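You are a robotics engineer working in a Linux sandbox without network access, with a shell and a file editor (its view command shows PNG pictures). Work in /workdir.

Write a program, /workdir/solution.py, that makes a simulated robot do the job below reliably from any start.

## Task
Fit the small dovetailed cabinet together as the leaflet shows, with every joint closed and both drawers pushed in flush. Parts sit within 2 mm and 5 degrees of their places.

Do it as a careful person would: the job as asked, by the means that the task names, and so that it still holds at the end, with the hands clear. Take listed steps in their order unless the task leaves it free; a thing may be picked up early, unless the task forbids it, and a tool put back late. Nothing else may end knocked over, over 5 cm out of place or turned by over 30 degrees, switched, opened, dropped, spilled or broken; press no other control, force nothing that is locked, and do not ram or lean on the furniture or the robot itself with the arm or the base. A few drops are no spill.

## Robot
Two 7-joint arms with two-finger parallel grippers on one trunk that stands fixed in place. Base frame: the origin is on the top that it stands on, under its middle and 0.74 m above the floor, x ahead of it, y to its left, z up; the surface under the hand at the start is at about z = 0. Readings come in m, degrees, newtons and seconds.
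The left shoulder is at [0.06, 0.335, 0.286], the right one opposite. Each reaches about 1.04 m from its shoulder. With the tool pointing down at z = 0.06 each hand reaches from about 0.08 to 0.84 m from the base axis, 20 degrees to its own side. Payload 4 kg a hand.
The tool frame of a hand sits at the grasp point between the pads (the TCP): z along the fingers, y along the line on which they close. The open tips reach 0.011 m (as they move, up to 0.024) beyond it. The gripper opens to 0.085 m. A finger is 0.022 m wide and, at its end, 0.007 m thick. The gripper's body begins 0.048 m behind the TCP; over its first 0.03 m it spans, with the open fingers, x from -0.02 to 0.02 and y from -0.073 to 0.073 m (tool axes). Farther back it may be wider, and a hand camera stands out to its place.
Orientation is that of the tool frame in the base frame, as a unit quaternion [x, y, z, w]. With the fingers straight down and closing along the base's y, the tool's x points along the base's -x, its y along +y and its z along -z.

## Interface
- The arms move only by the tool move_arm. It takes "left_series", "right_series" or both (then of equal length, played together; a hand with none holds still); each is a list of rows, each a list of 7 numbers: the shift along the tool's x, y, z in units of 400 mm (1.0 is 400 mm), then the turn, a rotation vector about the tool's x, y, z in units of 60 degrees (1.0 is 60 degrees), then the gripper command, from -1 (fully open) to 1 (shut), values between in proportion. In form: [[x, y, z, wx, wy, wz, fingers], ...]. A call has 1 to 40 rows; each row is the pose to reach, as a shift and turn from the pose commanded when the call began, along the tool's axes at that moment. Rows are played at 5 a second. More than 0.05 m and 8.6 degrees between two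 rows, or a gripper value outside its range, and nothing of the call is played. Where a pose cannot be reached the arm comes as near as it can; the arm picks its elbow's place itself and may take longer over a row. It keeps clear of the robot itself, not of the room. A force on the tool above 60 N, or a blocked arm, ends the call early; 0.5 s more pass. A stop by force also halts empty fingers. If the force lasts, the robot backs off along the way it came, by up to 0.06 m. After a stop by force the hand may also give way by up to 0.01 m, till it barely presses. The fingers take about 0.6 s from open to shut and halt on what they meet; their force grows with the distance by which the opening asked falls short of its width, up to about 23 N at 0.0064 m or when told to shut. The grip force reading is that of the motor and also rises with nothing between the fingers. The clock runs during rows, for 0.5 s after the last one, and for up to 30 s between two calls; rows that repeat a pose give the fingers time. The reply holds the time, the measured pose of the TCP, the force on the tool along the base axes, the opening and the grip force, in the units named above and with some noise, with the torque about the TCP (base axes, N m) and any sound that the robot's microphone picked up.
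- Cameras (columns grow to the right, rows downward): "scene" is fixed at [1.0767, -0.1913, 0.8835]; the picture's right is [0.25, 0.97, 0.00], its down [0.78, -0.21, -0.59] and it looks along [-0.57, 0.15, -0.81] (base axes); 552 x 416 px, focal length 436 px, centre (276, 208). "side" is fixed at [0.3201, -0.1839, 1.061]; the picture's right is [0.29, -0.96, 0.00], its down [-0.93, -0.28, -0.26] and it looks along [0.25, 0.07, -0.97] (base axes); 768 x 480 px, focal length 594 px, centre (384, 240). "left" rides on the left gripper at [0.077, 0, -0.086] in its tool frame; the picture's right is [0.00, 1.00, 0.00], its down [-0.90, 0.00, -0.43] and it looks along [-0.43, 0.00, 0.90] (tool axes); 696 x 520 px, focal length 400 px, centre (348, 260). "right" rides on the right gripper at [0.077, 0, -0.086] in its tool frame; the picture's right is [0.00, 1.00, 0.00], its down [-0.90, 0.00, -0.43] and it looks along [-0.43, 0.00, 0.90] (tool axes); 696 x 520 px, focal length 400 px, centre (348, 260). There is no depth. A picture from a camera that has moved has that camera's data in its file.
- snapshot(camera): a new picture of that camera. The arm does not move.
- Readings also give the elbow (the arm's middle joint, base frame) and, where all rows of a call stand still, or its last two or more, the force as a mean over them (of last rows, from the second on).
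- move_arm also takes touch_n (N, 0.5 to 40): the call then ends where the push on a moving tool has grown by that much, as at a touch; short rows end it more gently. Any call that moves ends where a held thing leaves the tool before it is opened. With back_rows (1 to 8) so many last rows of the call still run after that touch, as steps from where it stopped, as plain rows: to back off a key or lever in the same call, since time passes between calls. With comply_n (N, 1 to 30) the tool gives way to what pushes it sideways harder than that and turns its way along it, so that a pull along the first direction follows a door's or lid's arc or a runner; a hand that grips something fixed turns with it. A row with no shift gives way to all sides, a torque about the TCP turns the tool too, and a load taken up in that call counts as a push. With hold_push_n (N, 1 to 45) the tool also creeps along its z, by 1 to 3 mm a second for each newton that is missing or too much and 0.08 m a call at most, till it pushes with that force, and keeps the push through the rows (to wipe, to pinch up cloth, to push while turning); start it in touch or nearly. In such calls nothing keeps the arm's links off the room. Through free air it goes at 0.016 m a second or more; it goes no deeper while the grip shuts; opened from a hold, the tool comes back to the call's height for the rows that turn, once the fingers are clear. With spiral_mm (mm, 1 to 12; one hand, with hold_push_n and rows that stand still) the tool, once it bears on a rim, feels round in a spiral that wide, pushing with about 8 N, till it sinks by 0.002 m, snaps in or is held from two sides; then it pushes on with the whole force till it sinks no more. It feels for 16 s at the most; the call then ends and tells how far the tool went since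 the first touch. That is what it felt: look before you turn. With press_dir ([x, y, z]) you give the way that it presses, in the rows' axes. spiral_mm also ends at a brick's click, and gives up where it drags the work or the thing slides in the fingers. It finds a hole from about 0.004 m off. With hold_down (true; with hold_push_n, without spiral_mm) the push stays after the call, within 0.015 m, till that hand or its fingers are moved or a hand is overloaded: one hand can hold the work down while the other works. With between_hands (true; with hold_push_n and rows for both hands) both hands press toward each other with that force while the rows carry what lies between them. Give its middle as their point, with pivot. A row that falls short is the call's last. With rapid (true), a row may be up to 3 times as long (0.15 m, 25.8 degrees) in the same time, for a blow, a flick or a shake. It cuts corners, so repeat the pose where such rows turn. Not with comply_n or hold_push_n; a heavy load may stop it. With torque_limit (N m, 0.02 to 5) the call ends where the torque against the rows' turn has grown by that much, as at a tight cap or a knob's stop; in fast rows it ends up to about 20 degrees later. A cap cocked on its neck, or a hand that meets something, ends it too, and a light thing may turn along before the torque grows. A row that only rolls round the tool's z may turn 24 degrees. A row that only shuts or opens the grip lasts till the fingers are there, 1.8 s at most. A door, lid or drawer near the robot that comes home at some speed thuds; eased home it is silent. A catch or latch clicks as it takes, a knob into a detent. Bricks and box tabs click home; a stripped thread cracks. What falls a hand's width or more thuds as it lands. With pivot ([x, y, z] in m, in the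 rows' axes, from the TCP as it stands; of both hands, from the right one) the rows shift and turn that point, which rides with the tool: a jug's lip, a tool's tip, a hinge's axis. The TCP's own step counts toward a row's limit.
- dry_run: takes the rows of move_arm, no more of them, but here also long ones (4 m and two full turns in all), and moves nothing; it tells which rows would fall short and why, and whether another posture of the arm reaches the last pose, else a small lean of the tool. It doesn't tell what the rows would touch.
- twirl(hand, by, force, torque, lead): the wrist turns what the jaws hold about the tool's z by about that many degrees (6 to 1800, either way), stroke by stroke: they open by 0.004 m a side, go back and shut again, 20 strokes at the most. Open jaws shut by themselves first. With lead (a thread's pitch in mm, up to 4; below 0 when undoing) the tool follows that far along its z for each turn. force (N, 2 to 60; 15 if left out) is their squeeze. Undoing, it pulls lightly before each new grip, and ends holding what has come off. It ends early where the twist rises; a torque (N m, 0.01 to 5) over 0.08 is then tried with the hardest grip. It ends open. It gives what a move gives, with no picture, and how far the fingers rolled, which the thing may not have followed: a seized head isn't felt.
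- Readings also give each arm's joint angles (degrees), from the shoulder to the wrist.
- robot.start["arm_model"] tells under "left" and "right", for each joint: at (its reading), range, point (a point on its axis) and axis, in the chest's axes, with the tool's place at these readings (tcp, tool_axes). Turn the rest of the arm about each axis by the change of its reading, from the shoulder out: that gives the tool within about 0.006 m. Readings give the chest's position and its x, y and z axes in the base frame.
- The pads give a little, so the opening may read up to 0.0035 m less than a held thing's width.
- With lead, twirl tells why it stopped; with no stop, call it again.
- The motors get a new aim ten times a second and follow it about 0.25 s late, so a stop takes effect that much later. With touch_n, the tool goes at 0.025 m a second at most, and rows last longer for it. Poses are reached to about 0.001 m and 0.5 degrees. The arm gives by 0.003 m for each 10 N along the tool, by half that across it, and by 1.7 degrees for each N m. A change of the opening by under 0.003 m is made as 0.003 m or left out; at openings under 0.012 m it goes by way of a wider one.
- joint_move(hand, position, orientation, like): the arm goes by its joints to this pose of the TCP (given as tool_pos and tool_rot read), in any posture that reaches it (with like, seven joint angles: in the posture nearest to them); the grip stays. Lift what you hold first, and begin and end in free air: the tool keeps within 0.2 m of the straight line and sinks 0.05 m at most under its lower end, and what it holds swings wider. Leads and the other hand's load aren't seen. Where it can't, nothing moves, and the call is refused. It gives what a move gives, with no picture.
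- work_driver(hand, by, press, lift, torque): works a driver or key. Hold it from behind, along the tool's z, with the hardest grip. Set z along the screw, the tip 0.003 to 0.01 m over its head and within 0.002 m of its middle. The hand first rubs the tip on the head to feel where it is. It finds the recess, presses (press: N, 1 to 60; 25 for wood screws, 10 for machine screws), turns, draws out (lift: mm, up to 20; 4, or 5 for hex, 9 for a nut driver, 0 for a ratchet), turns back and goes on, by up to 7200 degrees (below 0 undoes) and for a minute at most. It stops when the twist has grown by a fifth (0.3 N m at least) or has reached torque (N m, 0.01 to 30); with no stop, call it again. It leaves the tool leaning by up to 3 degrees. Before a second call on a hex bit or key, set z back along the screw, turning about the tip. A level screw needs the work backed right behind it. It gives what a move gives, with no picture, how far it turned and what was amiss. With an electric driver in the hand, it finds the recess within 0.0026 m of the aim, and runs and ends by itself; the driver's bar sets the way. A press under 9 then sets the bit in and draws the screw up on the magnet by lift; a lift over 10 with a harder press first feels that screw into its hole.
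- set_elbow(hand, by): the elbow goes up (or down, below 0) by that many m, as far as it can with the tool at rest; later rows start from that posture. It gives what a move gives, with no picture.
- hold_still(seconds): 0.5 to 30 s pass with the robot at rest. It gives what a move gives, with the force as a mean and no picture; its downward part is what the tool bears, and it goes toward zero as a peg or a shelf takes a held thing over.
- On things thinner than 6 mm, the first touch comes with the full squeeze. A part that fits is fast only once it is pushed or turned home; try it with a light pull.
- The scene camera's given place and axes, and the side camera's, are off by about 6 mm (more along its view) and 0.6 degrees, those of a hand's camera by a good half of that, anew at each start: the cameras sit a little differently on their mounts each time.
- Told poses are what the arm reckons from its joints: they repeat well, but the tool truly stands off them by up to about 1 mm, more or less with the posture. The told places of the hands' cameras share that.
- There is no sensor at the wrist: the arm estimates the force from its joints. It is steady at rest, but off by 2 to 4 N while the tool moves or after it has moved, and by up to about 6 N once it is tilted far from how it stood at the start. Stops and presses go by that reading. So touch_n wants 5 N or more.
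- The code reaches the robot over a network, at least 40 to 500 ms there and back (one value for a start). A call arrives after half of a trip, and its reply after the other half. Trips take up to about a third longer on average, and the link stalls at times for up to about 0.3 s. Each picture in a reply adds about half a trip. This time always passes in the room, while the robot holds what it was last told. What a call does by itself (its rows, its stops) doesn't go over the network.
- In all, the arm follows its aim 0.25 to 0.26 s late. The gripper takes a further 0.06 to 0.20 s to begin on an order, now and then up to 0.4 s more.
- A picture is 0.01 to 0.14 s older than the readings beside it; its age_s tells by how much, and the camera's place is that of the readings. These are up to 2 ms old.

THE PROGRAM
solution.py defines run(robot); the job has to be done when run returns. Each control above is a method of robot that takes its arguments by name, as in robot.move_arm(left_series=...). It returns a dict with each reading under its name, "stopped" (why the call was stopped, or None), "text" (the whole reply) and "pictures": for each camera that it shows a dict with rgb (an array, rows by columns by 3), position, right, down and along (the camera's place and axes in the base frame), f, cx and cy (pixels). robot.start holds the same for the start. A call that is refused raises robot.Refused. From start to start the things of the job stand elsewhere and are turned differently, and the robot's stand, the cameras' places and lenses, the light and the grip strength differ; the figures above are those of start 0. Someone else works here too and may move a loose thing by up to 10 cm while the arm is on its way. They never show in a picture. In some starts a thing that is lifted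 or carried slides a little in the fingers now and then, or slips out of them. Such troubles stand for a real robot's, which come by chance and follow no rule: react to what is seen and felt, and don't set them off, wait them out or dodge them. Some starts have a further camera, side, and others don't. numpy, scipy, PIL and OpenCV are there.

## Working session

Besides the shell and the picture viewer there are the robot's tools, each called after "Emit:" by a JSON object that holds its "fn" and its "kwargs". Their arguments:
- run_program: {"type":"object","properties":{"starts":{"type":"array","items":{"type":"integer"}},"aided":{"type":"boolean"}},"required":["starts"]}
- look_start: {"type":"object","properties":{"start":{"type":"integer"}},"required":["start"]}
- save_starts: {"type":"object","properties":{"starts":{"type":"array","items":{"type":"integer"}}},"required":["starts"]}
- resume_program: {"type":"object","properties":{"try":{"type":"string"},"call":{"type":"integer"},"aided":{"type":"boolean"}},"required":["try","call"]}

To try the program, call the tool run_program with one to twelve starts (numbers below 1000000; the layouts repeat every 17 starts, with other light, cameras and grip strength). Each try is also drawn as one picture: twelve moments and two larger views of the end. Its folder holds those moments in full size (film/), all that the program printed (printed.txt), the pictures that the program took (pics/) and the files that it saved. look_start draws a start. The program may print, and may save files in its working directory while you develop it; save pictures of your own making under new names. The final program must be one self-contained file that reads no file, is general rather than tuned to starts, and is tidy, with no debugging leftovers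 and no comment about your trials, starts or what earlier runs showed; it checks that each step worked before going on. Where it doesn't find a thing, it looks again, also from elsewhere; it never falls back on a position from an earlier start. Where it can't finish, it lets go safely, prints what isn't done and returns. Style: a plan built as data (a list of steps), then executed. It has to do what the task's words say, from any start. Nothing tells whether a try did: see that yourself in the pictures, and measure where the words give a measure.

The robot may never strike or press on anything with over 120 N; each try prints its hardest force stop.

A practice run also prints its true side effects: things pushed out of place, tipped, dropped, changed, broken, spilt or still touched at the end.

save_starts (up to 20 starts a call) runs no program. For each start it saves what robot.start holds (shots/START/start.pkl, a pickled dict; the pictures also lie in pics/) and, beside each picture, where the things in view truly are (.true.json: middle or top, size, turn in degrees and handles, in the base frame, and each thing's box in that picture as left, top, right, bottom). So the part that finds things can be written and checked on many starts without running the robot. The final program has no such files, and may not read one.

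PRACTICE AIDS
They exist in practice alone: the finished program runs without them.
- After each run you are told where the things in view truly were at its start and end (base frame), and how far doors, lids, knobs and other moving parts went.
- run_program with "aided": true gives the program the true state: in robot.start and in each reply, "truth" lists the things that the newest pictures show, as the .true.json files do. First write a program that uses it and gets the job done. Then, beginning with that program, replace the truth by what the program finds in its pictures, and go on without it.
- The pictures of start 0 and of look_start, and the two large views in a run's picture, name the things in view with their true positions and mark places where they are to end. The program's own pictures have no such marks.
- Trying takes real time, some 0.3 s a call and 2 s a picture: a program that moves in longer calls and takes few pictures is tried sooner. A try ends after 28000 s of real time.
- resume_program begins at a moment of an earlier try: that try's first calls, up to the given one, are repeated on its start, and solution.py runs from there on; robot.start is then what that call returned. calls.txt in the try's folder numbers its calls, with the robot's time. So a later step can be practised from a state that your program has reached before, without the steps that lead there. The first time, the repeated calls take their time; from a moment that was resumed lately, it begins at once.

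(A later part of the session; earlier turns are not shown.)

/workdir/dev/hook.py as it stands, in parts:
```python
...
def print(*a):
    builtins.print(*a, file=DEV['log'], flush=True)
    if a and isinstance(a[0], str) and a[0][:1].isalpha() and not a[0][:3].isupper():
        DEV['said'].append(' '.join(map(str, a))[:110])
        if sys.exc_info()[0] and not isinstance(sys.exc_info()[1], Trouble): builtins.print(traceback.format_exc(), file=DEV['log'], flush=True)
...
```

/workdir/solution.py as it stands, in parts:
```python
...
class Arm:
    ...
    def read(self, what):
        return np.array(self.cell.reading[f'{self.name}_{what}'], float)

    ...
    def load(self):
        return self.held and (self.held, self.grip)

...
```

Emit:
{"fn": "run_program", "kwargs": {"starts": [199,200,201,440,203,204,205,206,207,208,209,210], "aided": false}}

```text
start 199: the program ran to its end; ended at 686 s after 344 calls; force stops 0; side effects: none; picture: runs/038_start199/film.png
truly, at the start (base frame, m): cabinet top middle [0.648, -0.142, 0.005], turned 14.0 degrees; cabinet side middle [0.295, -0.085, 0.036], turned 180.0 degrees; small drawer middle [0.826, -0.177, 0.02], turned 163.0 degrees; cabinet side middle [0.405, -0.085, 0.036], turned 0.0 degrees; small drawer middle [0.602, 0.135, 0.02], turned -156.0 degrees; divider middle [0.35, -0.085, 0.029], turned 0.0 degrees; back panel middle [0.35, 0.067, 0.028], turned 0.0 degrees; cabinet handle middle [0.582, -0.098, 0.015], turned -6.0 degrees; leaflet middle [0.625, 0.319, 0.133], turned 1.0 degrees; cabinet bottom middle [0.58, -0.005, 0.014], turned 0.0 degrees
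truly, at the end (base frame, m): cabinet top middle [0.581, -0.005, 0.064], turned 1.0 degrees; cabinet side middle [0.515, -0.006, 0.039], turned -180.0 degrees; small drawer middle [0.549, -0.017, 0.039], turned 1.0 degrees; cabinet side middle [0.646, -0.004, 0.039], turned 1.0 degrees; small drawer middle [0.613, -0.017, 0.039], turned 0.0 degrees; divider middle [0.581, -0.011, 0.039], turned 1.0 degrees; back panel middle [0.581, 0.017, 0.039], turned 1.0 degrees; cabinet handle middle [0.581, -0.005, 0.077], turned 1.0 degrees
The cabinet is together.

start 200: the program ran to its end; ended at 511 s after 300 calls; force stops 0; side effects: none; picture: runs/038_start200/film.png
truly, at the start (base frame, m): cabinet top middle [0.131, 0.063, 0.005], turned -75.0 degrees; cabinet side middle [0.215, 0.405, 0.036], turned 90.0 degrees; small drawer middle [0.402, 0.123, 0.02], turned 67.0 degrees; cabinet side middle [0.215, 0.295, 0.036], turned -90.0 degrees; small drawer middle [0.231, -0.208, 0.02], turned 8.0 degrees; divider middle [0.215, 0.35, 0.029], turned -90.0 degrees; back panel middle [0.367, 0.35, 0.028], turned -90.0 degrees; cabinet handle middle [0.268, 0.399, 0.015], turned 96.0 degrees; leaflet middle [0.579, 0.036, 0.133], turned -91.0 degrees; cabinet bottom middle [0.295, 0.12, 0.014], turned -90.0 degrees
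truly, at the end (base frame, m): cabinet top middle [0.295, 0.12, 0.064], turned -90.0 degrees; cabinet side middle [0.295, 0.185, 0.039], turned 90.0 degrees; small drawer middle [0.283, 0.088, 0.039], turned -90.0 degrees; cabinet side middle [0.295, 0.055, 0.039], turned -90.0 degrees; small drawer middle [0.283, 0.152, 0.039], turned -90.0 degrees; divider middle [0.289, 0.12, 0.039], turned -90.0 degrees; back panel middle [0.317, 0.12, 0.039], turned -90.0 degrees; cabinet handle middle [0.295, 0.12, 0.077], turned 90.0 degrees
The cabinet is together.

start 201: the program ran to its end; ended at 722 s after 378 calls; force stops 0; side effects: none; picture: runs/038_start201/film.png
truly, at the start (base frame, m): cabinet top middle [0.118, -0.128, 0.005], turned -119.0 degrees; cabinet side middle [0.165, 0.255, 0.036], turned 90.0 degrees; small drawer middle [0.338, -0.22, 0.02], turned 99.0 degrees; cabinet side middle [0.165, 0.145, 0.036], turned -90.0 degrees; small drawer middle [0.184, -0.267, 0.02], turned -96.0 degrees; divider middle [0.165, 0.2, 0.029], turned -90.0 degrees; back panel middle [0.317, 0.2, 0.028], turned -90.0 degrees; cabinet handle middle [0.087, -0.095, 0.015], turned -113.0 degrees; leaflet middle [0.546, -0.076, 0.133], turned -98.0 degrees; cabinet bottom middle [0.245, -0.03, 0.014], turned -90.0 degrees
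truly, at the end (base frame, m): cabinet top middle [0.245, -0.031, 0.064], turned -91.0 degrees; cabinet side middle [0.246, 0.035, 0.039], turned 89.0 degrees; small drawer middle [0.233, -0.063, 0.039], turned -91.0 degrees; cabinet side middle [0.244, -0.096, 0.039], turned -90.0 degrees; small drawer middle [0.233, 0.002, 0.039], turned -91.0 degrees; divider middle [0.24, -0.03, 0.039], turned -91.0 degrees; back panel middle [0.267, -0.031, 0.039], turned -91.0 degrees; cabinet handle middle [0.245, -0.031, 0.077], turned 89.0 degrees
Trouble: the handle is not where it was seen.
The cabinet is together.

start 440: the program ran to its end; ended at 530 s after 321 calls; force stops 0; side effects: none; picture: runs/038_start440/film.png
truly, at the start (base frame, m): cabinet top middle [0.341, -0.29, 0.005], turned -176.0 degrees; cabinet side middle [0.165, 0.255, 0.036], turned 90.0 degrees; small drawer middle [0.345, 0.053, 0.02], turned 99.0 degrees; cabinet side middle [0.165, 0.145, 0.036], turned -90.0 degrees; small drawer middle [0.111, 0.049, 0.02], turned 96.0 degrees; divider middle [0.165, 0.2, 0.029], turned -90.0 degrees; back panel middle [0.317, 0.2, 0.028], turned -90.0 degrees; cabinet handle middle [0.394, 0.161, 0.015], turned -85.0 degrees; leaflet middle [0.562, 0.002, 0.133], turned -87.0 degrees; cabinet bottom middle [0.245, -0.03, 0.014], turned -90.0 degrees
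truly, at the end (base frame, m): cabinet top middle [0.245, -0.029, 0.064], turned -90.0 degrees; cabinet side middle [0.245, 0.036, 0.039], turned 90.0 degrees; small drawer middle [0.233, -0.062, 0.039], turned -90.0 degrees; cabinet side middle [0.245, -0.095, 0.039], turned -90.0 degrees; small drawer middle [0.233, 0.002, 0.039], turned -90.0 degrees; divider middle [0.239, -0.029, 0.039], turned -90.0 degrees; back panel middle [0.267, -0.029, 0.039], turned -90.0 degrees; cabinet handle middle [0.245, -0.029, 0.077], turned -90.0 degrees
The cabinet is together.

start 203: the program ran to its end; ended at 792 s after 374 calls; force stops 0; side effects: none; picture: runs/038_start203/film.png
truly, at the start (base frame, m): cabinet top middle [0.319, -0.148, 0.005], turned -1.0 degrees; cabinet side middle [0.265, 0.355, 0.036], turned 90.0 degrees; small drawer middle [0.244, -0.32, 0.02], turned -127.0 degrees; cabinet side middle [0.265, 0.245, 0.036], turned -90.0 degrees; small drawer middle [0.181, -0.22, 0.02], turned -55.0 degrees; divider middle [0.265, 0.3, 0.029], turned -90.0 degrees; back panel middle [0.417, 0.3, 0.028], turned -90.0 degrees; cabinet handle middle [0.43, 0.017, 0.009], turned -53.0 degrees; leaflet middle [0.644, 0.032, 0.133], turned -100.0 degrees; cabinet bottom middle [0.345, 0.07, 0.014], turned -90.0 degrees
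truly, at the end (base frame, m): cabinet top middle [0.345, 0.07, 0.064], turned -90.0 degrees; cabinet side middle [0.345, 0.135, 0.039], turned 90.0 degrees; small drawer middle [0.333, 0.037, 0.039], turned -90.0 degrees; cabinet side middle [0.345, 0.005, 0.039], turned -90.0 degrees; small drawer middle [0.332, 0.102, 0.039], turned -90.0 degrees; divider middle [0.34, 0.07, 0.039], turned -90.0 degrees; back panel middle [0.367, 0.07, 0.039], turned -90.0 degrees; cabinet handle middle [0.345, 0.07, 0.077], turned 90.0 degrees
Trouble: the fingers have no room at the handle.
The cabinet is together.

start 204: the program ran to its end; ended at 674 s after 323 calls; force stops 0; side effects: none; picture: runs/038_start204/film.png
truly, at the start (base frame, m): cabinet top middle [0.632, 0.143, 0.005], turned 161.0 degrees; cabinet side middle [0.245, -0.035, 0.036], turned 180.0 degrees; small drawer middle [0.639, -0.089, 0.02], turned 141.0 degrees; cabinet side middle [0.355, -0.035, 0.036], turned 0.0 degrees; small drawer middle [0.809, -0.162, 0.02], turned 99.0 degrees; divider middle [0.3, -0.035, 0.029], turned 0.0 degrees; back panel middle [0.3, 0.117, 0.028], turned 0.0 degrees; cabinet handle middle [0.198, 0.071, 0.015], turned -100.0 degrees; cabinet bottom middle [0.53, 0.045, 0.014], turned 0.0 degrees; leaflet middle [0.58, 0.358, 0.133], turned 3.0 degrees
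truly, at the end (base frame, m): cabinet top middle [0.53, 0.046, 0.064], turned 0.0 degrees; cabinet side middle [0.465, 0.045, 0.039], turned -180.0 degrees; small drawer middle [0.562, 0.034, 0.039], turned 0.0 degrees; cabinet side middle [0.595, 0.046, 0.039], turned 0.0 degrees; small drawer middle [0.498, 0.034, 0.039], turned 0.0 degrees; divider middle [0.53, 0.04, 0.039], turned 0.0 degrees; back panel middle [0.53, 0.067, 0.039], turned 0.0 degrees; cabinet handle middle [0.53, 0.046, 0.077], turned 0.0 degrees
The cabinet is together.

start 205: the program ran to its end; ended at 641 s after 307 calls; force stops 0; side effects: none; picture: runs/038_start205/film.png
truly, at the start (base frame, m): cabinet top middle [0.015, -0.149, 0.005], turned -123.0 degrees; cabinet side middle [0.115, 0.255, 0.036], turned 90.0 degrees; small drawer middle [0.384, -0.295, 0.02], turned 138.0 degrees; cabinet side middle [0.115, 0.145, 0.036], turned -90.0 degrees; small drawer middle [0.186, -0.167, 0.02], turned 70.0 degrees; divider middle [0.115, 0.2, 0.029], turned -90.0 degrees; back panel middle [0.267, 0.2, 0.028], turned -90.0 degrees; cabinet handle middle [0.222, 0.09, 0.015], turned -165.0 degrees; leaflet middle [0.499, 0.002, 0.133], turned -97.0 degrees
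truly, at the end (base frame, m): cabinet top middle [0.195, -0.03, 0.064], turned -90.0 degrees; cabinet side middle [0.195, 0.036, 0.039], turned 89.0 degrees; small drawer middle [0.182, 0.002, 0.039], turned -90.0 degrees; cabinet side middle [0.195, -0.095, 0.039], turned -90.0 degrees; small drawer middle [0.183, -0.062, 0.039], turned -90.0 degrees; divider middle [0.189, -0.03, 0.039], turned -90.0 degrees; back panel middle [0.217, -0.03, 0.039], turned -90.0 degrees; cabinet handle middle [0.195, -0.03, 0.077], turned 90.0 degrees
The cabinet is together.

start 206: the program ran to its end; ended at 711 s after 359 calls; force stops 0; side effects: none; picture: runs/038_start206/film.png
truly, at the start (base frame, m): cabinet top middle [0.387, -0.19, 0.005], turned 30.0 degrees; cabinet side middle [0.215, 0.255, 0.036], turned 90.0 degrees; small drawer middle [0.171, -0.126, 0.02], turned -110.0 degrees; cabinet side middle [0.215, 0.145, 0.036], turned -90.0 degrees; small drawer middle [0.457, -0.307, 0.02], turned -17.0 degrees; divider middle [0.215, 0.2, 0.029], turned -90.0 degrees; back panel middle [0.367, 0.2, 0.028], turned -90.0 degrees; cabinet handle middle [0.276, 0.333, 0.015], turned -65.0 degrees; leaflet middle [0.607, -0.152, 0.133], turned -90.0 degrees; cabinet bottom middle [0.295, -0.03, 0.014], turned -90.0 degrees
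truly, at the end (base frame, m): cabinet top middle [0.295, -0.031, 0.064], turned -89.0 degrees; cabinet side middle [0.294, 0.035, 0.039], turned 91.0 degrees; small drawer middle [0.282, 0.001, 0.039], turned -90.0 degrees; cabinet side middle [0.296, -0.096, 0.039], turned -89.0 degrees; small drawer middle [0.284, -0.063, 0.039], turned -89.0 degrees; divider middle [0.289, -0.031, 0.039], turned -89.0 degrees; back panel middle [0.317, -0.03, 0.039], turned -89.0 degrees; cabinet handle middle [0.295, -0.031, 0.077], turned -89.0 degrees
Trouble: the top slipped out of the right hand.
The cabinet is together.

start 207: the program ran to its end; ended at 876 s after 480 calls; force stops 0; side effects: none; picture: runs/038_start207/film.png
truly, at the start (base frame, m): cabinet top middle [0.075, -0.189, 0.005], turned 118.0 degrees; cabinet side middle [0.215, 0.255, 0.036], turned 90.0 degrees; small drawer middle [0.17, 0.007, 0.02], turned -40.0 degrees; cabinet side middle [0.215, 0.145, 0.036], turned -90.0 degrees; small drawer middle [0.389, 0.055, 0.02], turned -146.0 degrees; divider middle [0.215, 0.2, 0.029], turned -90.0 degrees; back panel middle [0.367, 0.2, 0.028], turned -90.0 degrees; cabinet handle middle [0.151, 0.171, 0.015], turned -68.0 degrees; leaflet middle [0.612, 0.007, 0.133], turned -85.0 degrees; cabinet bottom middle [0.295, -0.03, 0.014], turned -90.0 degrees
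truly, at the end (base frame, m): cabinet top middle [0.295, -0.03, 0.064], turned -90.0 degrees; cabinet side middle [0.295, 0.035, 0.039], turned 90.0 degrees; small drawer middle [0.284, 0.003, 0.039], turned -89.0 degrees; cabinet side middle [0.296, -0.095, 0.039], turned -89.0 degrees; small drawer middle [0.284, -0.061, 0.039], turned -89.0 degrees; divider middle [0.29, -0.03, 0.039], turned -90.0 degrees; back panel middle [0.317, -0.03, 0.039], turned -89.0 degrees; cabinet handle middle [0.295, -0.03, 0.077], turned -89.0 degrees
Trouble: the side slipped out of the right hand.
Trouble: the divider is not where it was seen.
Trouble: the top slipped out of the left hand.
The cabinet is together.

start 208: the program ran to its end; ended at 606 s after 306 calls; force stops 0; side effects: none; picture: runs/038_start208/film.png
truly, at the start (base frame, m): cabinet top middle [0.158, -0.051, 0.005], turned -112.0 degrees; cabinet side middle [0.215, 0.305, 0.036], turned 90.0 degrees; small drawer middle [0.431, 0.109, 0.02], turned 135.0 degrees; cabinet side middle [0.215, 0.195, 0.036], turned -90.0 degrees; small drawer middle [0.378, -0.169, 0.02], turned 71.0 degrees; divider middle [0.215, 0.25, 0.029], turned -90.0 degrees; back panel middle [0.367, 0.25, 0.028], turned -90.0 degrees; cabinet handle middle [0.221, 0.381, 0.015], turned 81.0 degrees; cabinet bottom middle [0.295, 0.02, 0.014], turned -90.0 degrees; leaflet middle [0.623, -0.098, 0.133], turned -90.0 degrees
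truly, at the end (base frame, m): cabinet top middle [0.295, 0.021, 0.064], turned -90.0 degrees; cabinet side middle [0.295, 0.086, 0.039], turned 89.0 degrees; small drawer middle [0.283, -0.011, 0.039], turned -90.0 degrees; cabinet side middle [0.294, -0.044, 0.039], turned -90.0 degrees; small drawer middle [0.283, 0.053, 0.039], turned -90.0 degrees; divider middle [0.289, 0.021, 0.039], turned -90.0 degrees; back panel middle [0.316, 0.02, 0.039], turned -90.0 degrees; cabinet handle middle [0.295, 0.021, 0.077], turned 90.0 degrees
The cabinet is together.

start 209: the program ran to its end; ended at 602 s after 312 calls; force stops 0; side effects: none; picture: runs/038_start209/film.png
truly, at the start (base frame, m): cabinet top middle [0.293, -0.15, 0.005], turned 42.0 degrees; cabinet side middle [0.165, 0.305, 0.036], turned 90.0 degrees; small drawer middle [0.166, -0.302, 0.02], turned 163.0 degrees; cabinet side middle [0.165, 0.195, 0.036], turned -90.0 degrees; small drawer middle [0.135, -0.113, 0.02], turned -159.0 degrees; divider middle [0.165, 0.25, 0.029], turned -90.0 degrees; back panel middle [0.317, 0.25, 0.028], turned -90.0 degrees; cabinet handle middle [0.137, -0.019, 0.015], turned -44.0 degrees; leaflet middle [0.582, 0.021, 0.133], turned -90.0 degrees; cabinet bottom middle [0.245, 0.02, 0.014], turned -90.0 degrees
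truly, at the end (base frame, m): cabinet top middle [0.245, 0.02, 0.064], turned -90.0 degrees; cabinet side middle [0.245, 0.085, 0.039], turned 90.0 degrees; small drawer middle [0.233, 0.052, 0.039], turned -90.0 degrees; cabinet side middle [0.245, -0.045, 0.039], turned -90.0 degrees; small drawer middle [0.234, -0.012, 0.039], turned -90.0 degrees; divider middle [0.239, 0.02, 0.039], turned -90.0 degrees; back panel middle [0.267, 0.02, 0.039], turned -90.0 degrees; cabinet handle middle [0.245, 0.02, 0.077], turned -90.0 degrees
The cabinet is together.

start 210: the program ran to its end; ended at 597 s after 310 calls; force stops 0; side effects: none; picture: runs/038_start210/film.png
truly, at the start (base frame, m): cabinet top middle [0.352, -0.079, 0.005], turned -160.0 degrees; cabinet side middle [0.215, 0.355, 0.036], turned 90.0 degrees; small drawer middle [0.085, -0.183, 0.02], turned -138.0 degrees; cabinet side middle [0.215, 0.245, 0.036], turned -90.0 degrees; small drawer middle [0.201, -0.214, 0.02], turned -178.0 degrees; divider middle [0.215, 0.3, 0.029], turned -90.0 degrees; back panel middle [0.367, 0.3, 0.028], turned -90.0 degrees; cabinet handle middle [0.177, 0.019, 0.015], turned -22.0 degrees; leaflet middle [0.581, 0.094, 0.133], turned -88.0 degrees; cabinet bottom middle [0.295, 0.07, 0.014], turned -90.0 degrees
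truly, at the end (base frame, m): cabinet top middle [0.295, 0.07, 0.064], turned -90.0 degrees; cabinet side middle [0.296, 0.135, 0.039], turned 89.0 degrees; small drawer middle [0.283, 0.037, 0.039], turned -90.0 degrees; cabinet side middle [0.295, 0.004, 0.039], turned -90.0 degrees; small drawer middle [0.284, 0.102, 0.039], turned -90.0 degrees; divider middle [0.29, 0.07, 0.039], turned -90.0 degrees; back panel middle [0.317, 0.069, 0.039], turned -90.0 degrees; cabinet handle middle [0.295, 0.07, 0.077], turned -90.0 degrees
The cabinet is together.
```

```bash
cd /workdir; ls runs/038_start207 runs/038_start207/film; cat > dev/z1.py <<'E'
import numpy as np
# jig/bottom at start (x,y,yaw); top, side, side, drawer, drawer, divider, back, handle at end (mm, deg)
D={
199:((580,-5,0),[(581,-5,64,1),(515,-6,39,-180),(646,-4,39,1),(549,-17,39,1),(613,-17,39,0),(581,-11,39,1),(581,17,39,1),(581,-5,77,1)]),
200:((295,120,-90),[(295,120,64,-90),(295,185,39,90),(295,55,39,-90),(283,152,39,-90),(283,88,39,-90),(289,120,39,-90),(317,120,39,-90),(295,120,77,90)]),
201:((245,-30,-90),[(245,-31,64,-91),(246,35,39,89),(244,-96,39,-90),(233,2,39,-91),(233,-63,39,-91),(240,-30,39,-91),(267,-31,39,-91),(245,-31,77,89)]),
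440:((245,-30,-90),[(245,-29,64,-90),(245,36,39,90),(245,-95,39,-90),(233,2,39,-90),(233,-62,39,-90),(239,-29,39,-90),(267,-29,39,-90),(245,-29,77,-90)]),
203:((345,70,-90),[(345,70,64,-90),(345,135,39,90),(345,5,39,-90),(332,102,39,-90),(333,37,39,-90),(340,70,39,-90),(367,70,39,-90),(345,70,77,90)]),
204:((530,45,0),[(530,46,64,0),(465,45,39,-180),(595,46,39,0),(498,34,39,0),(562,34,39,0),(530,40,39,0),(530,67,39,0),(530,46,77,0)]),
205:((195,-30,-90),[(195,-30,64,-90),(195,36,39,89),(195,-95,39,-90),(182,2,39,-90),(183,-62,39,-90),(189,-30,39,-90),(217,-30,39,-90),(195,-30,77,90)]),
206:((295,-30,-90),[(295,-31,64,-89),(294,35,39,91),(296,-96,39,-89),(282,1,39,-90),(284,-63,39,-89),(289,-31,39,-89),(317,-30,39,-89),(295,-31,77,-89)]),
207:((295,-30,-90),[(295,-30,64,-90),(295,35,39,90),(296,-95,39,-89),(284,3,39,-89),(284,-61,39,-89),(290,-30,39,-90),(317,-30,39,-89),(295,-30,77,-89)]),
208:((295,20,-90),[(295,21,64,-90),(295,86,39,89),(294,-44,39,-90),(283,53,39,-90),(283,-11,39,-90),(289,21,39,-90),(316,20,39,-90),(295,21,77,90)]),
209:((245,20,-90),[(245,20,64,-90),(245,85,39,90),(245,-45,39,-90),(233,52,39,-90),(234,-12,39,-90),(239,20,39,-90),(267,20,39,-90),(245,20,77,-90)]),
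210:((295,70,-90),[(295,70,64,-90),(296,135,39,89),(295,4,39,-90),(284,102,39,-90),(283,37,39,-90),(290,70,39,-90),(317,69,39,-90),(295,70,77,-90)]),
}
H=np.array([(0,0,63.8,0),(-65.2,0,38.9,180),(65.2,0,38.9,0),(-32,-12,38.5,0),(32,-12,38.5,0),(0,-5.7,38.45,0),(0,21.8,38.85,0),(0,0,76.3,0)])
per=np.array([360,360,360,360,360,180,180,180])
for s,(b,P) in D.items():
    P=np.array(P,float); out=[]
    for x,y,a in (b,P[0][[0,1,3]]):
        z=((P[:,0]-x)+1j*(P[:,1]-y))*np.exp(-1j*np.radians(a))
        e=np.sqrt(abs(z-(H[:,0]+1j*H[:,1]))**2+(P[:,2]-H[:,2])**2); t=abs((P[:,3]-a-H[:,3]+per/2)%per-per/2)
        out.append('%.1f mm %.0f deg'%(e.max(),t.max()))
    print(s,'vs start place of bottom:',out[0],'| vs cabinet:',out[1])
E
python3 dev/z1.py
```

```text
runs/038_start207:
calls.txt
film
film.png
pics
printed.txt
solution.py

runs/038_start207/film:
00_0s.png
01_32s.png
02_66s.png
03_121s.png
04_157s.png
05_223s.png
06_280s.png
07_390s.png
08_487s.png
09_603s.png
10_826s.png
11_876s.png
199 vs start place of bottom: 1.3 mm 1 deg | vs cabinet: 0.8 mm 1 deg
200 vs start place of bottom: 0.7 mm 0 deg | vs cabinet: 0.7 mm 0 deg
201 vs start place of bottom: 1.3 mm 1 deg | vs cabinet: 1.3 mm 1 deg
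440 vs start place of bottom: 1.2 mm 0 deg | vs cabinet: 1.1 mm 0 deg
203 vs start place of bottom: 1.1 mm 0 deg | vs cabinet: 1.1 mm 0 deg
204 vs start place of bottom: 1.2 mm 0 deg | vs cabinet: 1.0 mm 0 deg
205 vs start place of bottom: 1.1 mm 1 deg | vs cabinet: 1.1 mm 1 deg
206 vs start place of bottom: 1.5 mm 1 deg | vs cabinet: 0.8 mm 1 deg
207 vs start place of bottom: 1.5 mm 1 deg | vs cabinet: 1.5 mm 1 deg
208 vs start place of bottom: 1.6 mm 1 deg | vs cabinet: 1.3 mm 1 deg
209 vs start place of bottom: 1.1 mm 0 deg | vs cabinet: 1.1 mm 0 deg
210 vs start place of bottom: 1.1 mm 1 deg | vs cabinet: 1.1 mm 1 deg
```

View /workdir/runs/038_start207/film.png

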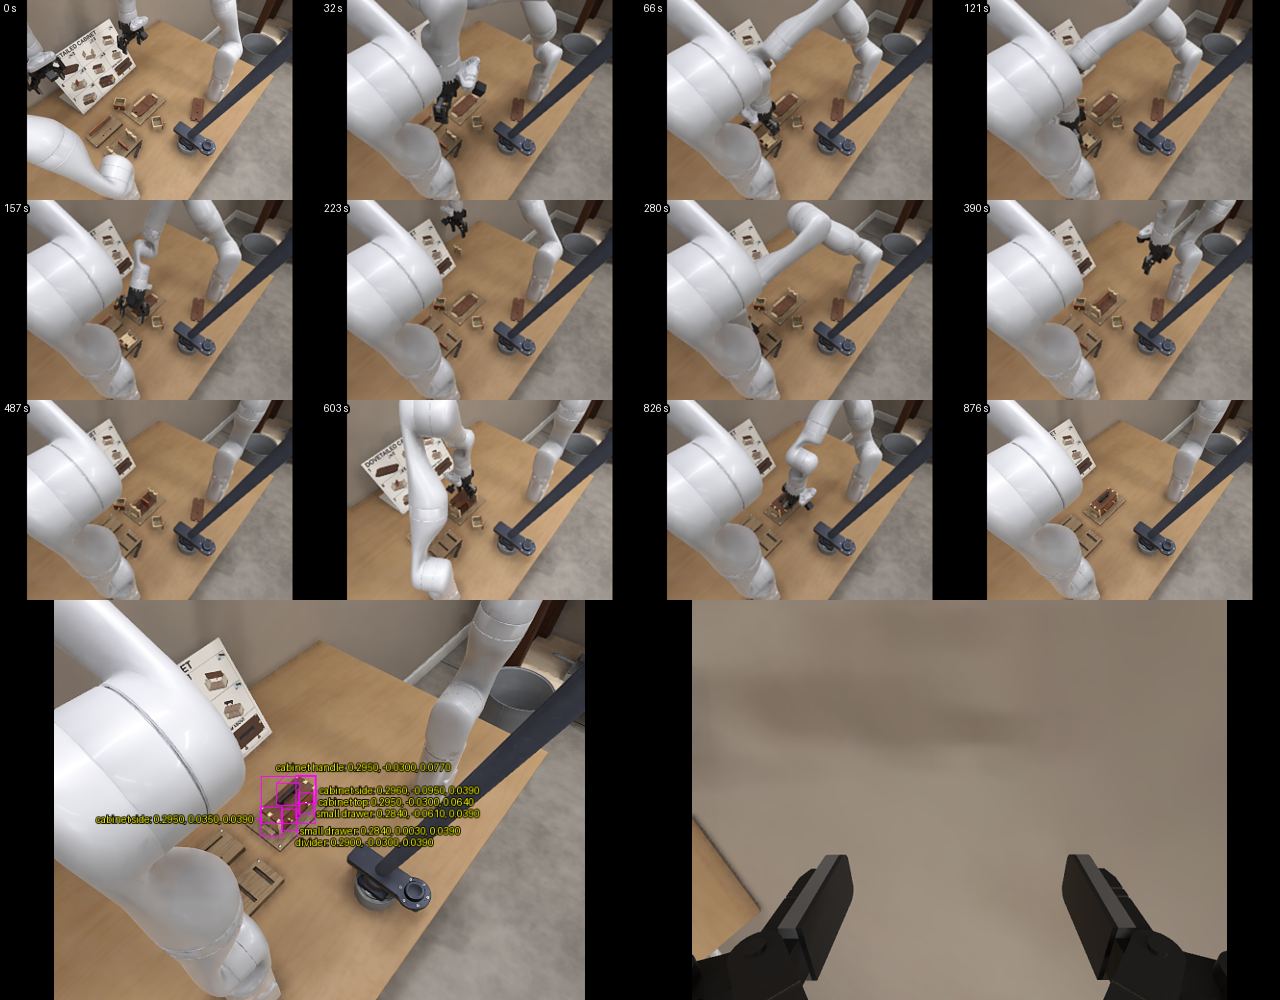

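```bash
cd /workdir; cat > dev/z2.py <<'E'
import glob, json, os, numpy as np, cv2
exec(open('dev/z1.py').read().split('H=np')[0])
tiles=[]
for s,(b,P) in D.items():
    fs=sorted(glob.glob(f'runs/038_start{s}/pics/*_left.png')+glob.glob(f'runs/038_start{s}/pics/*_right.png'),key=lambda f:int(os.path.basename(f).split('_')[0]))
    f=fs[-1]; j=json.load(open(f[:-4]+'.json')); im=cv2.imread(f)
    d=np.array([b[0],b[1],45])/1000-np.array(j['position']); z=d@j['along']; u=j['cx']+j['f']*(d@j['right'])/z; v=j['cy']+j['f']*(d@j['down'])/z
    k=400/(j['f']*0.19/z); M=np.array([[k,0,200-k*u],[0,k,150-k*v]])
    t=cv2.warpAffine(im,M,(400,300),flags=cv2.INTER_CUBIC); cv2.putText(t,str(s),(5,20),0,.7,(255,255,255),2); tiles.append(t)
cv2.imwrite('pics/end038.png',np.vstack([np.hstack(tiles[i:i+4]) for i in (0,4,8)]))
E
python3 dev/z2.py; cmp solution.py runs/038_start210/solution.py && echo same; grep -il "thud\|crack" runs/038_*/calls.txt; head -c 600 runs/038_start207/calls.txt
```

```text
same
1 4.0 s joint_move
2 7.2 s joint_move
3 8.2 s move_arm
4 8.3 s snapshot
5 12.5 s joint_move
6 13.5 s move_arm
7 13.6 s snapshot
8 23.2 s joint_move
9 26.3 s joint_move
10 27.3 s move_arm
11 27.4 s snapshot
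12 32.3 s joint_move
13 33.3 s move_arm
14 33.4 s snapshot
15 35.5 s move_arm
16 37.5 s joint_move
17 38.5 s move_arm
18 38.6 s snapshot
19 39.9 s move_arm
20 42.2 s joint_move
21 43.2 s move_arm
22 43.6 s snapshot
23 45.1 s move_arm
24 48.5 s joint_move
25 51.8 s joint_move
26 51.9 s snapshot
27 54.0 s move_arm
28 56.6 s move_arm
29 56.7 s snapshot
30 58.8 s move_arm
31 60.7 s move_arm
32 6
```

View /workdir/pics/end038.png

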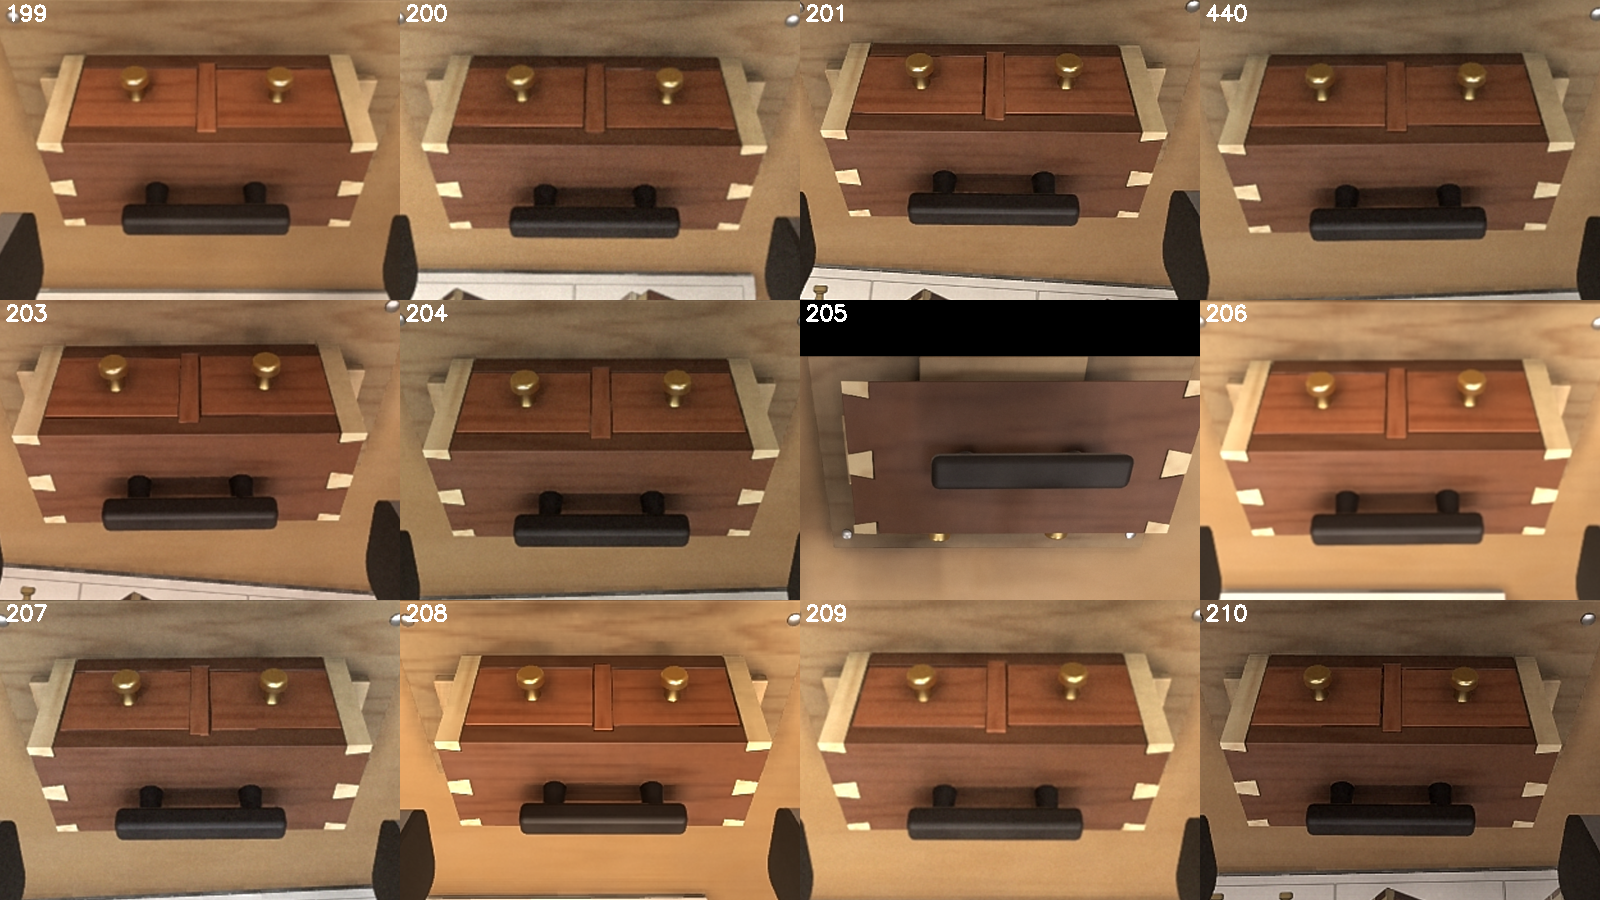

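```bash
cd /workdir; md5sum solution.py runs/038_start199/solution.py; head -36 solution.py; grep -n -i "start [0-9]\|trial\|debug\|todo\|truth\|earlier run" solution.py; cat runs/038_*/printed.txt | sort | uniq -c
```

```text
738a5f98df9fece569f2e8d6e14f9161  solution.py
738a5f98df9fece569f2e8d6e14f9161  runs/038_start199/solution.py
"""Fit the dovetailed cabinet together with two arms and their hand cameras.

Lengths are in mm, angles in degrees, forces in N and poses are 4 x 4 matrices in the base frame.
The cabinet's own axes are x along its length, y toward its back and z up.
"""
import contextlib
import copy
import functools
import itertools
from collections import Counter, namedtuple

import cv2
import numpy as np
from numpy.linalg import inv, norm
from scipy.sparse.csgraph import dijkstra
from scipy.spatial import cKDTree
from scipy.spatial.transform import Rotation


class Trouble(Exception):
    """An action could not be done or did not have its effect."""


class Refusal(Trouble):
    """The robot would not begin a move."""


def first(candidates):
    """The first candidate that is something, or None."""
    return next(filter(None, candidates), None)


def in_batches(function, rows):
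    """A function's result for many rows, worked out a few at a time to spare memory."""
    return np.concatenate([function(batch) for batch in np.array_split(rows, len(rows) // 1000 + 1)])

     12 The cabinet is together.
      1 Trouble: the divider is not where it was seen.
      1 Trouble: the fingers have no room at the handle.
      1 Trouble: the handle is not where it was seen.
      1 Trouble: the side slipped out of the right hand.
      1 Trouble: the top slipped out of the left hand.
      1 Trouble: the top slipped out of the right hand.
```

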